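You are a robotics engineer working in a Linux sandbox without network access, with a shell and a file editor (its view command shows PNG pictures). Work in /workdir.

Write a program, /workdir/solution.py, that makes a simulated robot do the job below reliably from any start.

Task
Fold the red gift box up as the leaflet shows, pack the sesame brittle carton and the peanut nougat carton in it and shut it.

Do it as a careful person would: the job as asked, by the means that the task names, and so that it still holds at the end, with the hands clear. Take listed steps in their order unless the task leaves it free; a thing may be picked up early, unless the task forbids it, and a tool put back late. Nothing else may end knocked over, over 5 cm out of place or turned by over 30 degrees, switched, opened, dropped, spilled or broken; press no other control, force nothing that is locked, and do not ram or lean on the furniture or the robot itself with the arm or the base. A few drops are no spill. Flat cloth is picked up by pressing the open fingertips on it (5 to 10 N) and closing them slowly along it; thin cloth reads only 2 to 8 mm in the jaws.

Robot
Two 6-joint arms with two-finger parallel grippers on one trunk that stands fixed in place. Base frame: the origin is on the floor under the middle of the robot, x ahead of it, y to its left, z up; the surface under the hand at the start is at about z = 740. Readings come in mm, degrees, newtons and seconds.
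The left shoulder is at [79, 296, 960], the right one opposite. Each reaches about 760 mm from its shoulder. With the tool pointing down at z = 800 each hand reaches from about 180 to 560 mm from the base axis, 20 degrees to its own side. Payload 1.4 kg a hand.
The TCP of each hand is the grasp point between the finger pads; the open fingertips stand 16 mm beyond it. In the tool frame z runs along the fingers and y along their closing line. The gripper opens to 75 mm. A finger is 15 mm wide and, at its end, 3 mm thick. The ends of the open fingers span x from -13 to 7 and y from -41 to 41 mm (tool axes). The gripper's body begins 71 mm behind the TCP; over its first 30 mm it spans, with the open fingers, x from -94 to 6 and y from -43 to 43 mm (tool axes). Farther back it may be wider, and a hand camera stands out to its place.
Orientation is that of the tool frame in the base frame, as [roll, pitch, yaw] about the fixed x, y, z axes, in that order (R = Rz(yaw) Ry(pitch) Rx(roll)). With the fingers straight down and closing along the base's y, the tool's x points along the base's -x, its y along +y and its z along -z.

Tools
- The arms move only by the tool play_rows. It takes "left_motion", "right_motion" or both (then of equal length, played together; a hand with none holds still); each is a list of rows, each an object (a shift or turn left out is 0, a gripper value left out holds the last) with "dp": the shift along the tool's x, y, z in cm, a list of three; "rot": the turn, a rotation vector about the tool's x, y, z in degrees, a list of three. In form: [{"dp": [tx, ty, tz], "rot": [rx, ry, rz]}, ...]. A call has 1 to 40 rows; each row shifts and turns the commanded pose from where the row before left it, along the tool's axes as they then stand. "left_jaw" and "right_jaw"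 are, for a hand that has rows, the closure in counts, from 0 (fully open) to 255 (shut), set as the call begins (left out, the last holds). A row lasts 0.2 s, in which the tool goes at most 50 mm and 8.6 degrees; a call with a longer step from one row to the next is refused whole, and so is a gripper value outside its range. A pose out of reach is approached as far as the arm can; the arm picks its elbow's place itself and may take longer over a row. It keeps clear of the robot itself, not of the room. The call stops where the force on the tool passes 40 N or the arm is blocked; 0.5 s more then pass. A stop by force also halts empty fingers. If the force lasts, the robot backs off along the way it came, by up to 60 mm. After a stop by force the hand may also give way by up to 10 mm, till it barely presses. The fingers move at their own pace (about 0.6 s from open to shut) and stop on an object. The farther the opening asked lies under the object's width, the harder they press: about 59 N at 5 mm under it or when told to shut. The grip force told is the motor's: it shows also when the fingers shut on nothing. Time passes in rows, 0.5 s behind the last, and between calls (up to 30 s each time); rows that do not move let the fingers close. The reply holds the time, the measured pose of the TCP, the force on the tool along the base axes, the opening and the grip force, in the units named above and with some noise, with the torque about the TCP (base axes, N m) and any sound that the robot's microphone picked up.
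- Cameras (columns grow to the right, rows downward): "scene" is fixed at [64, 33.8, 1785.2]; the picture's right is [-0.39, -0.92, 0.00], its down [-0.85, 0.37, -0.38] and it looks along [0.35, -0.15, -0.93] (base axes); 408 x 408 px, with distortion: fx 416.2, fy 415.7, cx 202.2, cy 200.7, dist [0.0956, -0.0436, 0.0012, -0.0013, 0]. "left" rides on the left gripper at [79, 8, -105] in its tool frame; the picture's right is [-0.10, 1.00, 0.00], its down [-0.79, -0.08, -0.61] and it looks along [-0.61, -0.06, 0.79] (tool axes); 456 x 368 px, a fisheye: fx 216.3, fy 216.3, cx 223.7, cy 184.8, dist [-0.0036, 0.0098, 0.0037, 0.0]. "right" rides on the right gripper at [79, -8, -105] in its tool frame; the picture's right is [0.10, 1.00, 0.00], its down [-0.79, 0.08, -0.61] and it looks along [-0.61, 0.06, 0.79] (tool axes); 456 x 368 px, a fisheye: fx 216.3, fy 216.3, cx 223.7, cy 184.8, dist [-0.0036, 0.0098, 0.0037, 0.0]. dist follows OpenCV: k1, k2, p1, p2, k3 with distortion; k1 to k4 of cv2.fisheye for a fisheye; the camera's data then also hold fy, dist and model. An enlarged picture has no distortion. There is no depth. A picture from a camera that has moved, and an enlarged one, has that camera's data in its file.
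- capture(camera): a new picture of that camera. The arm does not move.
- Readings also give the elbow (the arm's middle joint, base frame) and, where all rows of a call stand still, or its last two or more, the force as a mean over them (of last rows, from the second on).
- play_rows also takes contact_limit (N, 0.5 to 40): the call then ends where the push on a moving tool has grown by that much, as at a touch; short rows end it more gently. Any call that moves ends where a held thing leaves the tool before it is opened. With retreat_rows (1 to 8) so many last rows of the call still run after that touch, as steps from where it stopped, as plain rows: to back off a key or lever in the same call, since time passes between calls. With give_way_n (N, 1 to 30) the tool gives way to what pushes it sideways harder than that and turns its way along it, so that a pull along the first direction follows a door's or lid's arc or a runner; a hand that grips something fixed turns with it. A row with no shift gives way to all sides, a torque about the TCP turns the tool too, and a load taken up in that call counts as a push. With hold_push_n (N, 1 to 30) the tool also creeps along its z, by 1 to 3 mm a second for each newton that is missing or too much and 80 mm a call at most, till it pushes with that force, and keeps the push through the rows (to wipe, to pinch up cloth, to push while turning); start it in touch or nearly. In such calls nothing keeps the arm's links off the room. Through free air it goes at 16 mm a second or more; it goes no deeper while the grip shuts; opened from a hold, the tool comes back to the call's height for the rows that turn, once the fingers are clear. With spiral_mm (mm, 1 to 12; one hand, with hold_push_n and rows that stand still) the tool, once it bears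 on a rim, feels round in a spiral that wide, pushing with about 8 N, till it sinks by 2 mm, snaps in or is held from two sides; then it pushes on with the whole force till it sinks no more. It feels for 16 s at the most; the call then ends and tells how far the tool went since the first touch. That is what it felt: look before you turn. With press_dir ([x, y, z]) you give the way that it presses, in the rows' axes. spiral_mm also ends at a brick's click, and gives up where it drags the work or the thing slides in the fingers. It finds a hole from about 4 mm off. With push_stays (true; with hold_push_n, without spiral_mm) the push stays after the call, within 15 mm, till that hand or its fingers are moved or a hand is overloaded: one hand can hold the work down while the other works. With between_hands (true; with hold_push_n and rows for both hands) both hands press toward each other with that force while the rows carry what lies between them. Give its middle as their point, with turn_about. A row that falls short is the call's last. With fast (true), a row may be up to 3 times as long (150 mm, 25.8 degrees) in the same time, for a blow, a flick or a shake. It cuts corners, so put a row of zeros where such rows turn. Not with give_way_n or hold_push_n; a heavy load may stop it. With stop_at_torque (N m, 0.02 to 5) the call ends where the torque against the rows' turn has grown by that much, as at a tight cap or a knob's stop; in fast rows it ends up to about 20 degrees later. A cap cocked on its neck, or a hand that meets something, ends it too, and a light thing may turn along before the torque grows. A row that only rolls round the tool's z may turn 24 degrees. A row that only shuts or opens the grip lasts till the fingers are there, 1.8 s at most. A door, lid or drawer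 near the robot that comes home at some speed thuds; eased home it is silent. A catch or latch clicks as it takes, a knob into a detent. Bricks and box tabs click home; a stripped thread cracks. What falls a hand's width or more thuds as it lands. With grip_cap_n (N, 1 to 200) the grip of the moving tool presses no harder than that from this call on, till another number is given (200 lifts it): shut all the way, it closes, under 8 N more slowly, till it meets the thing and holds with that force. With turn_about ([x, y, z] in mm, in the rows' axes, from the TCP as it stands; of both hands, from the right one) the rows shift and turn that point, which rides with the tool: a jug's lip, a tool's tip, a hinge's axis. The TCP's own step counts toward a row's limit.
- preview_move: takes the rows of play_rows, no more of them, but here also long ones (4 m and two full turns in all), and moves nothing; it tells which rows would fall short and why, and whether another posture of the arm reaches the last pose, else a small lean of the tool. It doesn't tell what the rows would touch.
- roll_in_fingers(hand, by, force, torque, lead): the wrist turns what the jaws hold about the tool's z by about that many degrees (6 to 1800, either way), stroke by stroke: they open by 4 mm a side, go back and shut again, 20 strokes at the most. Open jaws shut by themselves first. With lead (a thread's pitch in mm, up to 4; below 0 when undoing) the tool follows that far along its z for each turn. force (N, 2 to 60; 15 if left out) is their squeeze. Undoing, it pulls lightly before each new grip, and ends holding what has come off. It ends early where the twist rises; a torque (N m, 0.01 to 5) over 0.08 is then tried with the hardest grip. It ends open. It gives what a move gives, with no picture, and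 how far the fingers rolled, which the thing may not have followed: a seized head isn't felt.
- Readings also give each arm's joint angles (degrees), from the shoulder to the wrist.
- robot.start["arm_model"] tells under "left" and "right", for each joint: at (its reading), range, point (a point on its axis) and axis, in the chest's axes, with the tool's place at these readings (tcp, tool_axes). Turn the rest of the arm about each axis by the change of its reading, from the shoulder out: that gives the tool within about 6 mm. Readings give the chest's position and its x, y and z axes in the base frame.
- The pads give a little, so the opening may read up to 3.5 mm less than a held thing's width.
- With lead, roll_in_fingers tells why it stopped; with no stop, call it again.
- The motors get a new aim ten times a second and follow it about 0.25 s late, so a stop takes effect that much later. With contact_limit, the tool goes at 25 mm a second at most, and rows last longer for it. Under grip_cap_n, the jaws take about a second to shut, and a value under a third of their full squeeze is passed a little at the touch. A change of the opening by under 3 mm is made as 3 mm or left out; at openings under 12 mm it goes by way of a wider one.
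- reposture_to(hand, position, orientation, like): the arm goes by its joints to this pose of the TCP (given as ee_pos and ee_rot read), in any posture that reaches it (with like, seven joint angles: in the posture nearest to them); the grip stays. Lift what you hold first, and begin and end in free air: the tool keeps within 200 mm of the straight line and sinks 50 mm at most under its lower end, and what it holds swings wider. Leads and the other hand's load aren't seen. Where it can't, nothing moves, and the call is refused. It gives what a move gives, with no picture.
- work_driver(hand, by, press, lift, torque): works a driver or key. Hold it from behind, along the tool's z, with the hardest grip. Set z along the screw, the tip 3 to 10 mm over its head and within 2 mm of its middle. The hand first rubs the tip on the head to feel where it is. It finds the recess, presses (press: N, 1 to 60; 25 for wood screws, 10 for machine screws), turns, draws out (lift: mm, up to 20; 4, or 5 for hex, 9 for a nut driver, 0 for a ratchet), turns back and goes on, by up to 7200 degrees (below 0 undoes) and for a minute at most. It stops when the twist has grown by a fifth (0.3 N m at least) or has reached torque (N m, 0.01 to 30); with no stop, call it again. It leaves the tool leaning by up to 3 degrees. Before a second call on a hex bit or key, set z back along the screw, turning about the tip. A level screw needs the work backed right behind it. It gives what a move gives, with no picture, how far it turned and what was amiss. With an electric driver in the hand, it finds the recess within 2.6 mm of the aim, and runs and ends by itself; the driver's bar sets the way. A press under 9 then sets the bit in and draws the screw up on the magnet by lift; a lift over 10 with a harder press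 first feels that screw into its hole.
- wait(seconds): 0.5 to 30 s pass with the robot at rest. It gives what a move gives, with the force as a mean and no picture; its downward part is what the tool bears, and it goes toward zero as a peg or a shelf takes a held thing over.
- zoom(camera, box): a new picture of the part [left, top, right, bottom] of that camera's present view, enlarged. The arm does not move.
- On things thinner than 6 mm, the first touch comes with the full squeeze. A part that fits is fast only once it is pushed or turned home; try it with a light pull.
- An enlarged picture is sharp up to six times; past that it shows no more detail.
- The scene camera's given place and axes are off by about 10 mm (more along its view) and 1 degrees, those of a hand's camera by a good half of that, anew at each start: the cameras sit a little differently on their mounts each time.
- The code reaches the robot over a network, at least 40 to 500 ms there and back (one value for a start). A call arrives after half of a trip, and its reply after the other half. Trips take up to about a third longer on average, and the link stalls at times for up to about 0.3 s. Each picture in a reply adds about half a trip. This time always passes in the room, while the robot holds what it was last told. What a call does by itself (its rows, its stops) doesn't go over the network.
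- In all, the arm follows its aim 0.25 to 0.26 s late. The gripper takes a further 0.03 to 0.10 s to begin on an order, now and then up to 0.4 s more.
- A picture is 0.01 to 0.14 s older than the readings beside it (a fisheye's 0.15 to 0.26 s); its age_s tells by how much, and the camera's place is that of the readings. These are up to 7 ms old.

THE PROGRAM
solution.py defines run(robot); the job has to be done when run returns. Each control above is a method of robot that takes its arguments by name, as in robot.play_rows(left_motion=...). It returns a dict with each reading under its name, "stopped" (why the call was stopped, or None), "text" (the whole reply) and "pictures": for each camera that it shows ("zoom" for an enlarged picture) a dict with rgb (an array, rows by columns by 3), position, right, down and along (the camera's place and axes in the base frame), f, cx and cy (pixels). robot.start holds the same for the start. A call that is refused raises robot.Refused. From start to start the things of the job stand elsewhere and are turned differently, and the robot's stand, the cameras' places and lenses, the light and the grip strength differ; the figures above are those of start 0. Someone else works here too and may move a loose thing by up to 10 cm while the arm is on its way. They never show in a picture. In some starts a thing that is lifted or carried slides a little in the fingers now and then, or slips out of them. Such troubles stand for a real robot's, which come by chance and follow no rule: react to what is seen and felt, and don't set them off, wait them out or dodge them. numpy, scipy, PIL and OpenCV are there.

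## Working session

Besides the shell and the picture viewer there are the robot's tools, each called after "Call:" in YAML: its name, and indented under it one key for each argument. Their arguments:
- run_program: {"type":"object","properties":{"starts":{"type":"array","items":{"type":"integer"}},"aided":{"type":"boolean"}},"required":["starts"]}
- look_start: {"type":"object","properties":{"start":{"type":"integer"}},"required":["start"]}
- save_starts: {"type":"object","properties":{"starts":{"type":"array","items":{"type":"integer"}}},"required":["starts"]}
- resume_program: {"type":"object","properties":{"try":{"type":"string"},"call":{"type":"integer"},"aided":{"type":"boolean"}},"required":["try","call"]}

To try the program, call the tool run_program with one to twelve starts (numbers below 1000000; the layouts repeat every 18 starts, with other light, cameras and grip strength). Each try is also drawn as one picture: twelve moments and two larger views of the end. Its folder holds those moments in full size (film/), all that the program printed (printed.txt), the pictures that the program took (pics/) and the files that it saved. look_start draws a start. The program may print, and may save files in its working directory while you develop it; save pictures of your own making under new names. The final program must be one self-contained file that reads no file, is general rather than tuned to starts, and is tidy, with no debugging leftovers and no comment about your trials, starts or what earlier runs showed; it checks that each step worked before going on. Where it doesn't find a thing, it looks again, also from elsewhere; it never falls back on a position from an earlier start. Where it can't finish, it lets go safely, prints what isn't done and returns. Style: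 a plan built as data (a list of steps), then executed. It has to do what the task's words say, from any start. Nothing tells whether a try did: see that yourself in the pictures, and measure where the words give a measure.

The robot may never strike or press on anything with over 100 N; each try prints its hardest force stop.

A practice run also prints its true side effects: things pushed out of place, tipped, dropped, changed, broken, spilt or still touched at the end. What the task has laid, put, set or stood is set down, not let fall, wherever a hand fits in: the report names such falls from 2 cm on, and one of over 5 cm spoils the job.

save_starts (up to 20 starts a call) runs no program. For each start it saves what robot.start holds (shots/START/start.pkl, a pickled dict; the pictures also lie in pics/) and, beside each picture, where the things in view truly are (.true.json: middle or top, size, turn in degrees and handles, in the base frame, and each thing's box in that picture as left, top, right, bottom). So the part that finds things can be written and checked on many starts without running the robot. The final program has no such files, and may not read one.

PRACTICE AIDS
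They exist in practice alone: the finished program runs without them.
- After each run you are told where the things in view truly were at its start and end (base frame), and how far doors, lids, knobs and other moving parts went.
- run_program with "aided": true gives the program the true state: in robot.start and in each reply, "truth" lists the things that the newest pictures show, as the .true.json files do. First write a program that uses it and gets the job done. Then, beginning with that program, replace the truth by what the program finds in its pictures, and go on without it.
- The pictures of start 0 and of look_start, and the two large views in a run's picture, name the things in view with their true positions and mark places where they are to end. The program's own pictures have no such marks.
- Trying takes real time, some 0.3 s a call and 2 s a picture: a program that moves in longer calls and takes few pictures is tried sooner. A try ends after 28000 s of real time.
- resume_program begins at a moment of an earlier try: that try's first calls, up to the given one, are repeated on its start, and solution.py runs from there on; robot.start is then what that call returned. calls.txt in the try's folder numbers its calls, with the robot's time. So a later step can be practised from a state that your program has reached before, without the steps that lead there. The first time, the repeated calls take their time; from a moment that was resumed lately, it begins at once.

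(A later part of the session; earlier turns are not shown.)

```bash
cd /workdir; cat src/g_find.py src/h_pose.py
```

```text
# ---------------------------------------------------------------- finding things

CARTON = np.array([112.0, 40.0, 18.0])
CARTONS = ('sesame brittle', 'peanut nougat')


def climb(score, start, steps, rounds):
    """The best value near start, and where it is, found in ever shorter steps along each variable."""
    best, at, steps = score(start), start, vec(steps)
    for _ in range(rounds):
        for _ in range(8):
            before = best
            for step in np.diag(steps)[steps > 0]:
                for trial in (at + step, at - step):
                    value = score(trial)
                    if value > best:
                        best, at = value, trial
                        break
            if best == before:
                break
        steps = steps / 2
    return best, at


def placed(rings, pose):
    rot, shift = turn(UP, pose[2]), vec(pose[:2], TABLE)
    return [points @ rot.T + shift for points in rings]


class Silhouette:
    """How well outlines, put at a pose [x, y, yaw] on the table, cover a thing's colour in some shots."""

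    def __init__(self, shots, thing):
        self.shots = [(shot, shot.evidence(thing)) for shot in shots]

    def sums(self, rings, pose):
        rings = placed(rings, pose)
        return np.sum([shot.covered(evidence, rings) for shot, evidence in self.shots], 0)

    def score(self, rings, pose):
        return self.sums(rings, pose)[0]

    def best_pose(self, rings, poses, keep, steps):
        """Climbs from the best few of these poses."""
        poses = sorted(poses, key=lambda pose: -self.score(rings, pose))[:keep]
        return max((climb(lambda pose: self.score(rings, pose), vec(pose), steps, 4) for pose in poses),
                   key=lambda found: found[0])


def seek_box(shots, shape, around, reach, yaws):
    """The pose, within reach of a place and near one of the yaws, at which this shape covers the most red."""
    offsets = np.linspace(-reach, reach, 5)
    poses = [(around[0] + x, around[1] + y, yaw) for x in offsets for y in offsets for yaw in yaws]
    return Silhouette(shots, 'box').best_pose(shape.rings(), poses, 6, (reach / 5, reach / 5, 8))[1]


def match_box(belief, shots, drift):
    """Brings the believed box onto the red in these shots; returns the share of its outline that then fits."""
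    belief.put_in_room(shots)
    silhouette = Silhouette(shots, 'box')
    expected = belief.mean[belief.BLANK].copy()
    spread = vec(drift, drift, drift / 2.5, np.sqrt(np.diag(belief.cov)[belief.ANGLES]))
    doubtful = np.flatnonzero(spread[3:] > 4) + 3

    def score(state):
        surprise = np.log1p(((state - expected) / spread) ** 2).sum()
        return silhouette.score(Shape(state[3:]).rings(), state[:3]) - 40 * surprise

    steps = np.zeros(len(expected))
    steps[:3], steps[doubtful] = (6, 6, 3), 8
    state = climb(score, expected, steps, 2)[1]
    for i in doubtful:
        state = max((state + change * np.eye(len(state))[i] for change in range(-96, 49, 8)), key=score)
    belief.mean[belief.BLANK] = climb(score, state, steps, 4)[1]
    belief.loosen(max(drift, np.linalg.norm(belief.pose - expected[:3]) / 3))
    return np.mean([belief.fit(shot) for shot in shots])


class Table:
    """A map of the table top: where it is, where it is free, and from where to where it is clear ahead."""
    CELL = 4.0
    CORNER = np.array([40.0, -400.0])

    def __init__(self, shots):
        cells = np.moveaxis(np.indices((185, 235)), 0, -1)
        points = np.dstack([self.CORNER + cells * self.CELL, np.full(cells.shape[:2], TABLE)])
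        bare, other = np.zeros((2, *cells.shape[:2]), 'u1')
        for shot in shots:
            pixels, colours = shot.project(points), shot.colours
            bare |= shot.shows(pixels) & sample((colours['table'] | colours['box']).astype('u1'), pixels)
            other |= shot.shows(pixels) & sample(colours['other'].astype('u1'), pixels)
        bare = cv2.morphologyEx(cv2.morphologyEx(bare, cv2.MORPH_OPEN, np.ones((3, 3))), cv2.MORPH_CLOSE, np.ones((3, 3)))
        self.top = cv2.morphologyEx(bare, cv2.MORPH_CLOSE, np.ones((19, 19)))
        self.free = bare & (1 - other)
        x, ahead = points[:, 0, 0], np.abs(points[0, :, 1]) < 140
        self.front = np.median(x[np.argmax(self.top[:, ahead], 0)])
        blocked = (bare[:, ahead] == 0) & (x > self.front + 330)[:, None] | (x == x[-1])[:, None]
        self.back = np.percentile(x[np.argmax(blocked, 0)], 65)

    def read(self, layer, points):
        """A layer's values at these points of the room; 0 off the map."""
        cells = np.round((points[..., :2] - self.CORNER) / self.CELL).astype(int)
        nearest = np.clip(cells, 0, np.subtract(layer.shape, 1))
        return layer[nearest[..., 0], nearest[..., 1]] * (cells == nearest).all(-1)

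    def layer(self, rings):
        """The cells within these outlines."""
        layer = np.zeros_like(self.free)
        for points in rings:
            cells = (points[:, :2] - self.CORNER) / self.CELL
            cv2.fillPoly(layer, [np.round(cells[:, ::-1] * 8).astype('i4')], 1, shift=3)
        return layer

    def clearance(self, taken):
        """How far each cell is from the nearest one that is taken."""
        return cv2.distanceTransform((taken == 0).astype('u1'), cv2.DIST_L2, 5) * self.CELL


def cuboid(size):
    """The outlines of the top and the sides of a block that stands on the table."""
    foot = np.array([[1, 1, 0], [-1, 1, 0], [-1, -1, 0], [1, -1, 0]]) * size / 2
    top = foot + size * UP
    return [ring(top, 40)] + [ring(np.array([foot[i - 1], foot[i], top[i], top[i - 1]]), 40) for i in range(4)]


def seek_carton(shots, name, table):
    """The pose [x, y, yaw] of a carton and its size as it lies, or None."""
    poses = []
    for shot in shots:
        mask = cv2.morphologyEx(shot.colours[name].astype('u1'), cv2.MORPH_CLOSE, np.ones((3, 3)))
        _, labels, stats, _ = cv2.connectedComponentsWithStats(cv2.erode(mask, np.ones((3, 3))))
        for label in np.argsort(-stats[1:, cv2.CC_STAT_AREA])[:6] + 1:
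            points = shot.on_level(np.argwhere(labels == label)[:, ::-1], TABLE + 14)[:, :2]
            if len(points) > 40 and table.read(table.top, points).mean() > 0.7:
                along = np.linalg.eigh(np.cov(points.T))[1][:, 1]
                poses.append(vec(points.mean(0), np.degrees(np.arctan2(along[1], along[0]))))
    if not poses:
        return None
    silhouette = Silhouette(shots, name)
    flat, on_edge = CARTON, CARTON[[0, 2, 1]]
    score, pose = silhouette.best_pose(cuboid(flat), poses, 3, (8, 8, 8))
    other_score, other_pose = silhouette.best_pose(cuboid(on_edge), [pose], 1, (8, 8, 8))
    pose, size = (other_pose, on_edge) if other_score > 1.05 * score else (pose, flat)
    score, pixels = silhouette.sums(cuboid(size), pose)
    return (pose, size) if score > max(0.45 * pixels, 150) else None


# ---------------------------------------------------------------- where the hands go
# All in the box frame and written for the right hand; the left hand takes the mirror image.

WATCH = aim((150, -40, 150), -20, (35, -12))
OTHER_WATCH = aim((170, -70, 190), -60, (10, -15))
SURVEY = [aim((200, -40, 210), -90), aim((190, 10, 190), -65, (10, -18))]
CLOSE_VIEWS = [aim((40, -40, 150), -70), aim((60, -60, 110), -10, (20, 0)),
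               aim((10, -50, 110), -120, (5, -20)), aim((30, 0, 100), -50, (25, -20))]
ASIDE = aim((260, -50, 190), -70, (10, -5))

FINGER_BACK = ring(np.array([(6.5, -62), (6.5, 16), (-4, 16), (-14, 2), (-30, -18), (-48, -34), (-65, -43), (-90, -50)]), 2)
FINGER_THICKNESS = np.interp(-FINGER_BACK[:, 1], [-16, 0, 15, 35, 55, 70], [3, 5.5, 8, 15, 23, 24])


def folded(**angles):
    """The blank with these creases, on both sides alike, at these angles and the others flat."""
    return Shape([angles.get(fold.split(' ', 1)[-1].replace(' ', '_'), 0) for fold in FOLDS])


def keyed(keys, at):
    """The row of a table at this value of its first column."""
    keys = np.array(keys, float)
    return np.array([np.interp(at, keys[:, 0], column) for column in keys.T[1:]])


def touching(shape, name, waypoint, opening=0.0, sides=(-1, 1)):
    """The waypoint, shifted square to a panel till the fingers just touch the panel's outer face."""
    fingers = np.vstack([np.c_[FINGER_BACK[:, 0], side * (opening / 2 + thick), FINGER_BACK[:, 1]]
                         for side in sides for thick in (0 * FINGER_THICKNESS, FINGER_THICKNESS)])
    i = NAMES.index(name)
    points = ((fingers - waypoint[9:]) @ tool(*waypoint[3:6]).T + waypoint[:3] - shape.shift[i]) @ shape.rot[i]
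    over = within(OUTLINES[i], points[:, :2])
    return shifted(waypoint, *-shape.normal(name) * points[over, 2].max()) if over.any() else waypoint


def pinching(shape, name, at, bearing, force=(0, 0, 0), point=TIP):
    """The fingers either side of a panel at a point of it, coming from this bearing on the flat blank."""
    rot = shape.rot[NAMES.index(name)] @ turn(UP, bearing) @ np.array([[0, 0, -1], [-1, 0, 0], [0, 1, 0]])
    return aim_axes(shape.place(name, (*at, CARD / 2)), rot, force, point)


def pinning(at, heading, lean):
    """Both open fingertips on the flat card, the hand leaning toward its camera."""
    lean = lean * vec(cos(heading), sin(heading))
    return aim(vec(at, 1), heading, lean, point=lowest(heading, lean))


ON_BACK_WALL = pinning((3, 60), 0, 34)
ON_LID = pinning((48, 165), -35, 30)
ON_SIDE_WALL = pinning((178, -5), 0, 32)


def lid_lift(back, lid, wing, force=0.0):
    """The pinch on the wing by which the lid and the back wall are raised; it swivels as they rise."""
    shape = folded(back=back, lid=lid, wing=wing)
    bearing = np.interp(back, [0, 15, 30, 45, 60, 75], [-15, -12, 0, 15, 32, 48])
    return pinching(shape, 'right wing', (98, 166), bearing, force * shape.normal('back'), vec(0, 0, 8))


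def lid_push(back):
    """The same pinch, keeping the lid about upright while the back wall leans into the box."""
    return lid_lift(back, np.interp(back, [70, 146], [87, 103]) - back, np.interp(back, [75, 109], [42, 17]))


def front_push(angle):
    shape = folded(front=angle)
    return aim(shape.place('front', (30, -99.5, -2)), 0, (10, -25), np.interp(angle, [30, 100], [1, 3]) * shape.normal('front'))


EAR_WAYS = {   # the ear's angle, the hand's heading and lean, and the angle to which the ear's wall gives
    'front': [(-10, -120, 30, 0, 88), (45, -105, 33, -8, 90), (90, -55, 33, -16, 87), (125, -28, 20, -8, 82),
              (160, -20, 5, -2, 78)],
    'back': [(-15, -108, 50, -24, 88), (55, -106, 48, -27, 88), (95, -88, 34, -37, 86), (125, -88, 10, -42, 80),
             (165, -88, -2, -42, 77)]}


def ear_push(wall, angle):
    heading, lean_x, lean_y, upright = keyed(EAR_WAYS[wall], angle)
    shape, name = folded(**{wall: upright, wall + '_ear': angle}), f'right {wall} ear'
    way = 1 if wall == 'front' else -1
    force = np.interp(angle, [0, 90], [0.3, 1.2]) * vec(-sin(angle), way * cos(angle), 0)
    return touching(shape, name, aim(shape.place(name, (114.5, -way * 73.5, -4)), heading, (lean_x, lean_y), force))


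def ear_pinch(back, ear, force=(0, 0, 0)):
    return pinching(folded(back=back, back_ear=ear), 'right back ear', (106, 86.5), 55, force)


def wall_pinch(y=-53.8, z=37.0, tilt=0.0):
    """The pinch on the front wall; tilt lifts the box's far side."""
    rot, pivot = turn((0, 1, 0), tilt), vec(78, 0, 0)
    return aim_axes(pivot + rot @ (vec(46, y, z) - pivot) + UP * tilt / 4, rot @ tool(0, 29, 0))


def side_push(outer, rest, force):
    """The shut fingers under the side wall; rest is the bend of its other two creases together."""
    shape = folded(outer=outer, top=rest / 2, inner=rest / 2)
    lean = keyed([(8, 47, -18), (45, 40, -18), (90, 20, -20)], outer)
    start = aim(shape.place('right inner', (178, -18, -4)), -90, lean, force * shape.normal('right inner'))
    return touching(shape, 'right inner', start)


def side_roll(angle, outer=90.0, force=0.0):
    """The inner one of the open fingers behind the inner wall, which stands at this angle to the floor."""
    shape = folded(outer=outer, top=(angle - outer) / 2, inner=(angle - outer) / 2)
    lean = np.interp(angle, [45, 90, 150, 180, 220, 270], [30, 25, 20, 15, 11, 0]), -20
    start = aim(shape.place('right inner', (181, -20, -3)), -90, lean, force * shape.normal('right inner'), TIP + [0, 26.5, 0])
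    return touching(shape, 'right inner', start, 50, (1,))


def side_squeeze(x=75.6, z=16.0, force=0.0):
    """The fingers astride the doubled side wall."""
    return aim((x, -20, z), -90, (0, -20), (0, 0, -force))


def wing_pinch(lid, wing, force=0.0):
    return pinching(folded(back=89.5, lid=lid, wing=wing), 'right wing', (101, 178), 24, (0, 0, -force))


def tuck_pinch(lid, tuck, force=0.0):
    return pinching(folded(back=89.5, lid=lid, tuck=tuck), 'tuck', (42, 244), 25, (0, 0, -force))


def lid_corner(lid, out=0.0, off=0.0, up=0.0, force=(0, 0, 0)):
    """One finger behind the lid and the other, 50 mm ahead of it, on the wing."""
    shape = folded(back=89.5, lid=lid)
    rot = turn((1, 0, 0), np.interp(lid, [-15, 10, 50], [12, 15, 40])) @ tool(-135, 20, 20)
    start = aim_axes(shape.place('lid', (68.5, 175.6, 33)), rot, force, vec(6, -25, 16))
    return shifted(touching(shape, 'lid', start, 50, (1,)), *vec(out, 0, 0) + shape.rot[NAMES.index('lid')] @ vec(0, up, -off))


def ridge_span(tuck):
    """The opening of fingers that hold lid and tuck 32 mm either side of their crease."""
    return 64 * cos(tuck / 2) + CARD * sin(tuck / 2)


def ridge_grip(lid, tuck, lean=None, force=0.0):
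    """The fingers astride the crease between lid and tuck."""
    rot = turn((1, 0, 0), lid + tuck / 2 - 90 if lean is None else lean) @ tool(0, 8, 0)
    at = folded(back=89.5, lid=lid, tuck=tuck).place('tuck', (25, 248.4, 0))
    return aim_axes(at, rot, (0, 0, -force), vec(5, ridge_span(tuck) / 2, 16))


def lid_press(lid, opening, force=0.0):
    """The rear one of the open fingers on the lid."""
    at = folded(back=89.5, lid=lid).place('lid', (15, 184.4, 0))
    return aim(at, 0, (8, 0), (0, 0, -force), vec(5, -opening / 2, 16))
```

```bash
cd /workdir; cat src/i_bench.py
```

```text
# ---------------------------------------------------------------- looking, carrying and shifting

HELD = TIP - [0, 0, 2]      # the point of the tool that is in the middle of a carton
HAND_ROOM = [np.array([(x, y0, 0), (x, y1, 0), (-x, y1, 0), (-x, y0, 0)])
             for x, y0, y1 in ((265, -60, 40), (175, -135, 112))] + [
             np.array([(0, 100, 0), (230, 100, 0), (230, 230, 0), (0, 230, 0)])]


def other(hand):
    return HANDS[hand == 'left']


class Bench:
    """The table with the box and the cartons on it, as the hands see and shift them."""

    def __init__(self, robot):
        self.rig = Rig(robot)
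        self.belief, self.go = self.rig.belief, self.rig.go
        self.table = None
        self.cartons = {}           # name: pose and size, of those that have been found
        self.carried = None         # the hand that holds a carton and where it took it
        self.place = None           # where the step under way needs the box
        self.loose = []             # creases that the step under way may have left at any angle
        self.moved = 0.0            # how far the box was from where the last look expected it
        self.belief.mean[Belief.BOX] = 350, 0, -90

    def angle(self, fold):
        return self.belief.angle(fold)

    def stand(self):
        """A frame at the box, as far as both hands can comfortably follow it."""
        x, y, yaw = self.belief.pose
        return vec(np.clip(x, 280, 420), np.clip(y, -70, 50), np.clip(wrap(yaw + 90), -12, 12) - 90)

    # ------------------------------------------------------------ looking

    def views(self, poses):
        """A shot from each of these poses with each hand."""
        shots = []
        for pose in poses:
            self.watch(pose=pose)
            shots += [self.rig.shot(hand) for hand in HANDS]
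        return shots

    def survey(self):
        """Finds the flat blank, maps the table and finds the cartons."""
        shots = self.views(SURVEY)
        for shot in shots[-2:]:
            self.rig.learn_fingers(shot.camera, shot)
        self.belief.put_in_room(shots)
        self.belief.mean[Belief.BOX] = seek_box(shots, self.belief.shape, (400, -70), 160, range(0, 360, 15))
        self.belief.loosen(15)
        if np.median([self.belief.fit(shot) for shot in shots]) < 0.6:
            raise Setback('the blank was not found')
        shots += self.learn_arms()
        self.belief.put_in_room(shots)
        self.table = Table(shots)
        for name in CARTONS:
            self.find_carton(name, shots)
            pose, size = self.cartons[name]
            self.table.free |= self.table.layer(placed(cuboid(size + [36, 36, 0]), pose))

    def learn_arms(self):
        """Shows the flat blank to each hand from several sides, which tells how its arm truly stands."""
        shots, frame = [], self.stand()
        for hand in HANDS:
            self.go({other(hand): [ASIDE]}, frame, jaws={other(hand): 75})
            for pose in CLOSE_VIEWS:
                self.go({hand: [pose]}, frame, rest=1)
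                shots += self.look([hand], drift=0.2)
            self.rig.learn_fingers(hand, shots[-1])
        self.watch()
        return shots

    def watch(self, hands=HANDS, pose=WATCH):
        self.go({hand: [pose] for hand in hands}, self.stand(), jaws=dict.fromkeys(hands, 75), rest=2, roughly=True)
        for hand in self.rig.astray.intersection(hands):
            self.rig.start_afresh(hand)

    def look(self, hands=HANDS, drift=2.0, expect=None):
        """Learns how the box stands from new pictures; expect has the likely angles of creases just bent.

        If the box is not about where it should be, it is sought, and a Setback tells that it has moved.
        """
        belief = self.belief
        for fold, angle in (expect or {}).items():
            belief.assume(fold, angle, 10)
        shots = [self.rig.shot(hand) for hand in hands]
        before = belief.pose
        if match_box(belief, shots, drift) < 0.6:
            belief.put_in_room(shots)
            belief.mean[Belief.BOX] = seek_box(shots, belief.shape, before, 110, before[2] + np.arange(-45, 46, 15))
            if match_box(belief, shots, 10) < 0.6:
                belief.mean[Belief.BOX] = before
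                raise Setback('the box does not look as it should')
        self.moved = np.abs(belief.pose - before).max()
        return shots

    def check_unmoved(self, hand):
        """A last look before the hand touches the box."""
        self.look([hand], drift=4)
        if self.moved > 20:
            raise Setback('the box has moved')

    def find_box(self):
        """Looks at the box anew, trusting little of what was believed, and from elsewhere if need be."""
        for pose in (WATCH, OTHER_WATCH, *SURVEY):
            self.watch(pose=pose)
            try:
                return self.look(drift=10, expect={fold: self.angle(fold) for fold in self.loose})
            except Setback:
                continue
        raise Setback('the box was not found')

    def find_carton(self, name, shots=()):
        """Finds a carton in these shots, or else in new ones from above."""
        self.cartons.pop(name, None)
        for poses in ((), SURVEY, (ASIDE, OTHER_WATCH)):
            shots = self.views(poses) if poses else shots
            self.belief.put_in_room(shots)
            found = seek_carton(shots, name, self.table)
            if found:
                self.cartons[name] = found
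                return
        raise Setback(f'the {name} carton was not found')

    def in_box(self, name):
        if name not in self.cartons or self.angle('left inner') < 80:
            return False
        x, y, _ = self.belief.to_box(vec(self.cartons[name][0][:2], TABLE))
        return abs(x) < 35 and abs(y) < 42

    # ------------------------------------------------------------ letting go

    def withdraw(self):
        """Sets down what is carried, lets go of the card and takes both hands up."""
        rig = self.rig
        if self.carried and rig.opening(self.carried[0]) > 10:
            hand, taken = self.carried
            self.attempt(rig.move, {hand: [shifted(taken, z=90), shifted(taken, z=12)]})
            self.attempt(rig.move, {hand: [taken]}, speed=20)
        self.carried = None
        low = {hand: rig.present(hand) for hand in HANDS if rig.present(hand)[2] < TABLE + 145}
        if low:
            self.attempt(rig.move, {hand: [backed_off(w, 0)] for hand, w in low.items()}, rest=3, grip_cap_n=200,
                         jaws={hand: min(75, rig.opening(hand) + 20) for hand in low})
        for hand, waypoint in low.items():
            away = backed_off(waypoint, 50)
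            self.attempt(rig.move, {hand: [away]}, speed=50)
            self.attempt(rig.move, {hand: [shifted(rig.present(hand), z=max(0, TABLE + 160 - rig.present(hand)[2]))]})

    @staticmethod
    def attempt(move, *arguments, **options):
        """Makes a move that may well fall short."""
        try:
            move(*arguments, roughly=True, **options)
        except Setback as setback:
            print('while letting go:', setback)

    # ------------------------------------------------------------ the cartons

    def grasp(self, hand, pose, height, lean):
        """The waypoint, in the room, of a hand that has a carton by its long sides, leaning toward its camera."""
        easiest = self.rig.natural(hand, pose) + (-10 if hand == 'left' else 10)
        heading = easiest + wrap(pose[2] - easiest, 180)
        return aim(vec(pose[:2], TABLE + height), heading, lean * vec(cos(heading), sin(heading)), point=HELD)

    def way_to_take(self, name):
        """A hand that reaches the carton, and how far it has to lean."""
        pose = self.cartons[name][0]
        for hand in HANDS if pose[1] > -60 else HANDS[::-1]:
            for lean in (14, 26, 2, 36):
                if self.rig.reaches(hand, [self.grasp(hand, pose, height, lean) for height in (9, 110)]):
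                    return hand, lean
        raise Setback(f'the {name} carton is out of reach')

    def take(self, name):
        """Comes down on a carton, looking as it goes, and lifts it a little; returns the hand and its lean."""
        rig, height = self.rig, 110
        hand, lean = self.way_to_take(name)
        self.go({other(hand): [ASIDE]}, self.stand())
        self.go({hand: [shifted(ASIDE, x=-30, z=-40)]}, self.stand())
        for _ in range(5):
            before = self.cartons.pop(name)[0]
            rig.move({hand: [self.grasp(hand, before, height, lean)]}, jaws={hand: 62}, rest=2, grip_cap_n=20)
            shots = [rig.shot(hand)]
            self.belief.put_in_room(shots)
            found = seek_carton(shots, name, self.table)
            if not found:
                raise Setback(f'the {name} carton is not where it was')
            pose, size = self.cartons[name] = found
            near = np.linalg.norm(pose[:2] - before[:2]) < 12 and abs(wrap(pose[2] - before[2], 180)) < 10
            if near and height < 110:
                break
            height = 50 if near else 110
        else:
            raise Setback(f'the {name} carton does not lie still')
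        taken = self.grasp(hand, pose, 9, lean)
        rig.move({hand: [shifted(taken, z=28)]})
        rig.move({hand: [taken]}, speed=40, rest=1)
        del self.cartons[name]
        rig.jaws({hand: 0}, grip_cap_n=20)
        if not size[1] - 6 < rig.opening(hand) < size[1] + 3:
            raise Setback(f'the fingers missed the {name} carton')
        self.carried = hand, taken
        self.carry(name, size, [shifted(taken, z=32)])
        return hand, lean, size

    def carry(self, name, size, path, **options):
        hand = self.carried[0]
        self.rig.move({hand: path}, **options)
        if self.rig.opening(hand) < size[1] - 6:
            raise Setback(f'the {name} carton has slipped out')

    def set_down(self, name, size, down, away):
        """Lowers the carried carton to a waypoint, lets go, leaves by a path and sees where it lies."""
        hand = self.carried[0]
        self.carry(name, size, [shifted(down, z=8)], speed=60)
        self.carry(name, size, [pushing(down, (0, 0, 0.5))], speed=20, rest=1)
        self.carried = None
        self.rig.move({hand: [down]}, jaws={hand: size[1] + 8}, rest=3)
        self.rig.move({hand: away}, speed=80, rest=1)
        self.rig.jaws({hand: 75})
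        self.find_carton(name, [self.rig.shot(hand)])

    def in_the_way(self, name, needed):
        pose, size = self.cartons[name]
        return not self.in_box(name) and (self.table.layer(placed(cuboid(size), pose)) & needed).any()

    def parking_place(self, name, needed, wanted):
        """A free place for a carton, off the cells that are needed and, if there is one, off those wanted too."""
        table = self.table
        hand, lean = self.way_to_take(name)
        things = 1 - table.free | table.layer([points for key, (pose, size) in self.cartons.items() if key != name
                                               for points in placed(cuboid(size), pose)])
        cells = np.argwhere(table.free)[::1]
        places = table.CORNER + table.CELL * cells[(cells % 2 == 0).all(1)]
        poses = np.vstack([np.c_[places, np.full(len(places), yaw)] for yaw in (0, 30, 60, 90, 120, 150)])
        outline = np.array([(x, y) for x in np.linspace(-56, 56, 9) for y in (-20, 0, 20)])
        along = np.c_[cos(poses[:, 2]), sin(poses[:, 2])]
        points = poses[:, None, :2] + outline[:, :1] * along[:, None] + outline[:, 1:] * along[:, None, ::-1] * [-1, 1]
        margin = table.read(table.clearance(things), points) - 8 - 14 * (np.abs(outline[:, 0]) < 30)
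        distance = np.linalg.norm(poses[:, :2] - self.cartons[name][0][:2], axis=1)
        for taken in (needed | wanted, needed):
            room = np.minimum(margin, table.read(table.clearance(taken), points) - 8).min(1)
            merit = np.minimum(room, 12) - distance / 40
            for i in sorted(np.flatnonzero(room >= 0), key=lambda i: -merit[i])[:300]:
                if self.rig.reaches(hand, [self.grasp(hand, poses[i], height, lean) for height in (9, 110)]):
                    return poses[i]
        raise Setback(f'there is no room for the {name} carton')

    def clear(self, needed, wanted):
        """Puts aside each carton that lies on the cells that are needed."""
        for name in CARTONS:
            if name not in self.cartons:
                self.find_carton(name)
            if self.in_the_way(name, needed):
                pose = self.parking_place(name, needed, wanted)
                hand, lean, size = self.take(name)
                down = self.grasp(hand, pose, 9, lean)
                self.carry(name, size, [shifted(down, z=32)])
                self.set_down(name, size, down, [shifted(down, z=100)])
                self.go({hand: [shifted(ASIDE, x=-30, z=-40)]}, self.stand())
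                self.watch()

    # ------------------------------------------------------------ the box's place

    def work_place(self):
        """The pose at which the hands get at the box best for the step under way, as far as the table has room."""
        outline = np.vstack(placed(self.belief.shape.rings(), vec(0, 0, self.place.yaw)))
        farthest = self.table.back - outline[:, 0].max() - 12
        return vec(max(self.table.front + self.place.inset, min(self.place.x, farthest)), 0, self.place.yaw)

    def route(self):
        """Poses by which the box gets to the work place: to its depth and square first, then sideways."""
        pose, goal = self.belief.pose, self.work_place()
        swing = wrap(goal[2] - pose[2])
        strokes = int(np.ceil(abs(swing) / 45)) * (abs(swing) > 12)
        turns = [vec(goal[0], pose[1], pose[2] + swing * k / strokes) for k in range(1, strokes + 1)]
        return [pose] + turns + [vec(goal[:2], pose[2] + swing)]

    def in_place(self):
        off = self.belief.pose - self.work_place()
        return abs(off[0]) < self.place.slack and abs(off[1]) < 1.5 * self.place.slack and abs(wrap(off[2])) < self.place.slack / 3

    def work_room(self, pose):
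        """The cells that the box and the hands need for the folding, with the box at this pose."""
        lid_flat = self.angle('back') < 45
        return self.table.layer(placed(self.belief.shape.rings() + HAND_ROOM[:2 + lid_flat], pose))

    def arrange(self):
        """Brings the box to the work place and clears the room round it."""
        for _ in range(8):
            if self.in_place():
                room = self.work_room(self.belief.pose)
                return self.clear(room, room)
            route, rings = self.route(), self.belief.shape.rings()
            poses = [pose for a, b in zip(route, route[1:]) for pose in np.linspace(a, b, 12)]
            swept = self.table.layer([points for pose in poses for points in placed(rings, pose)])
            self.clear(cv2.dilate(swept, np.ones((3, 3))), self.work_room(route[-1]))
            self.look(drift=4)
            if self.moved < 10:
                (self.drag if self.angle('left outer') + self.angle('right outer') < 15 else self.pull)(route[1])
                self.belief.mean[Belief.BOX] = route[1]
                self.watch()
                self.look(drift=10)
        raise Setback('the box did not come to its place')

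    def drag(self, goal, press=3.5):
        """Slides the blank to a pose under the fingertips of both hands."""
        rig, start = self.rig, self.belief.pose
        swing, flat = goal[2] - start[2], self.angle('back') < 15
        shares = np.linspace(0, 1, int(abs(swing) / 8) + 3)
        touch, slide = {}, {}
        for hand, side in zip(HANDS, (1, -1)):
            spot = turn(UP, -swing / 2) @ vec(0, 92 * side, 0) if flat else turn(UP, start[2]) @ vec(-178 * side, -15, 0)
            track = [vec((start + t * (goal - start))[:2], TABLE + 0.6) + turn(UP, swing * t) @ spot for t in shares]
            touch[hand] = []
            for at in track:
                stretch = np.linalg.norm((at - rig.arms[hand].points[0])[:2])
                heading, lean = 180 - 80 * side, (-np.interp(stretch, [400, 660], [0, 30]), 28 * side)
                touch[hand].append(aim(at, heading, lean, point=lowest(heading, lean)))
            ways = np.diff(track, axis=0)
            ways /= np.maximum(np.linalg.norm(ways, axis=1, keepdims=True), 3)
            slide[hand] = [pushing(w, 0.55 * (press + 1) * way - press * UP) for w, way in zip(touch[hand][1:], ways)]
        rig.move({hand: [shifted(touch[hand][0], z=100), shifted(touch[hand][0], z=45)] for hand in HANDS}, rest=2,
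                 jaws=dict.fromkeys(HANDS, 0), grip_cap_n=200)
        self.look(drift=4)
        if self.moved > 12:
            raise Setback('the box has moved')
        rig.move({hand: [shifted(touch[hand][0], z=9)] for hand in HANDS}, speed=80)
        rig.move({hand: [touch[hand][0], pushing(touch[hand][0], -press * UP)] for hand in HANDS}, speed=20)
        rig.move({hand: slide[hand] + [pushing(touch[hand][-1], -press * UP)] for hand in HANDS}, speed=50)
        rig.move({hand: [shifted(touch[hand][-1], z=z) for z in (10, 100)] for hand in HANDS})

    def pinch(self, poses, cap=200, **options):
        """Shuts the fingers of each hand at its waypoint and feels that they have card between them."""
        self.go({hand: [pose] for hand, pose in poses.items()}, jaws=dict.fromkeys(poses, 0), rest=5, grip_cap_n=cap, **options)
        for hand in poses:
            if not 0.5 < self.rig.opening(hand) < 5:
                raise Setback(f'the {hand} fingers missed the card')

    def pinch_front_wall(self, hand):
        """Takes the front wall between the fingers, which also sets it upright."""
        y = -53.5 - 40 * cos(self.angle('front'))
        self.go({hand: [wall_pinch(y, 100)]}, jaws={hand: 40})
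        self.go({hand: [wall_pinch(y)]}, speed=80)
        self.pinch({hand: wall_pinch()}, speed=25)

    def free_front_wall(self, hand):
        self.go({hand: [wall_pinch()]}, jaws={hand: 40}, rest=2)
        self.go({hand: [wall_pinch(z=105)]})
        self.watch([hand])

    def pull(self, goal):
        """Moves the half-folded box to a pose by its front wall."""
        hand = 'right' if self.belief.pose[1] < 40 else 'left'
        self.pinch_front_wall(hand)
        self.go({hand: [pushing(wall_pinch(z=39), 0.3 * UP)]}, goal, speed=40)
        self.belief.mean[Belief.BOX] = goal
        self.free_front_wall(hand)
```

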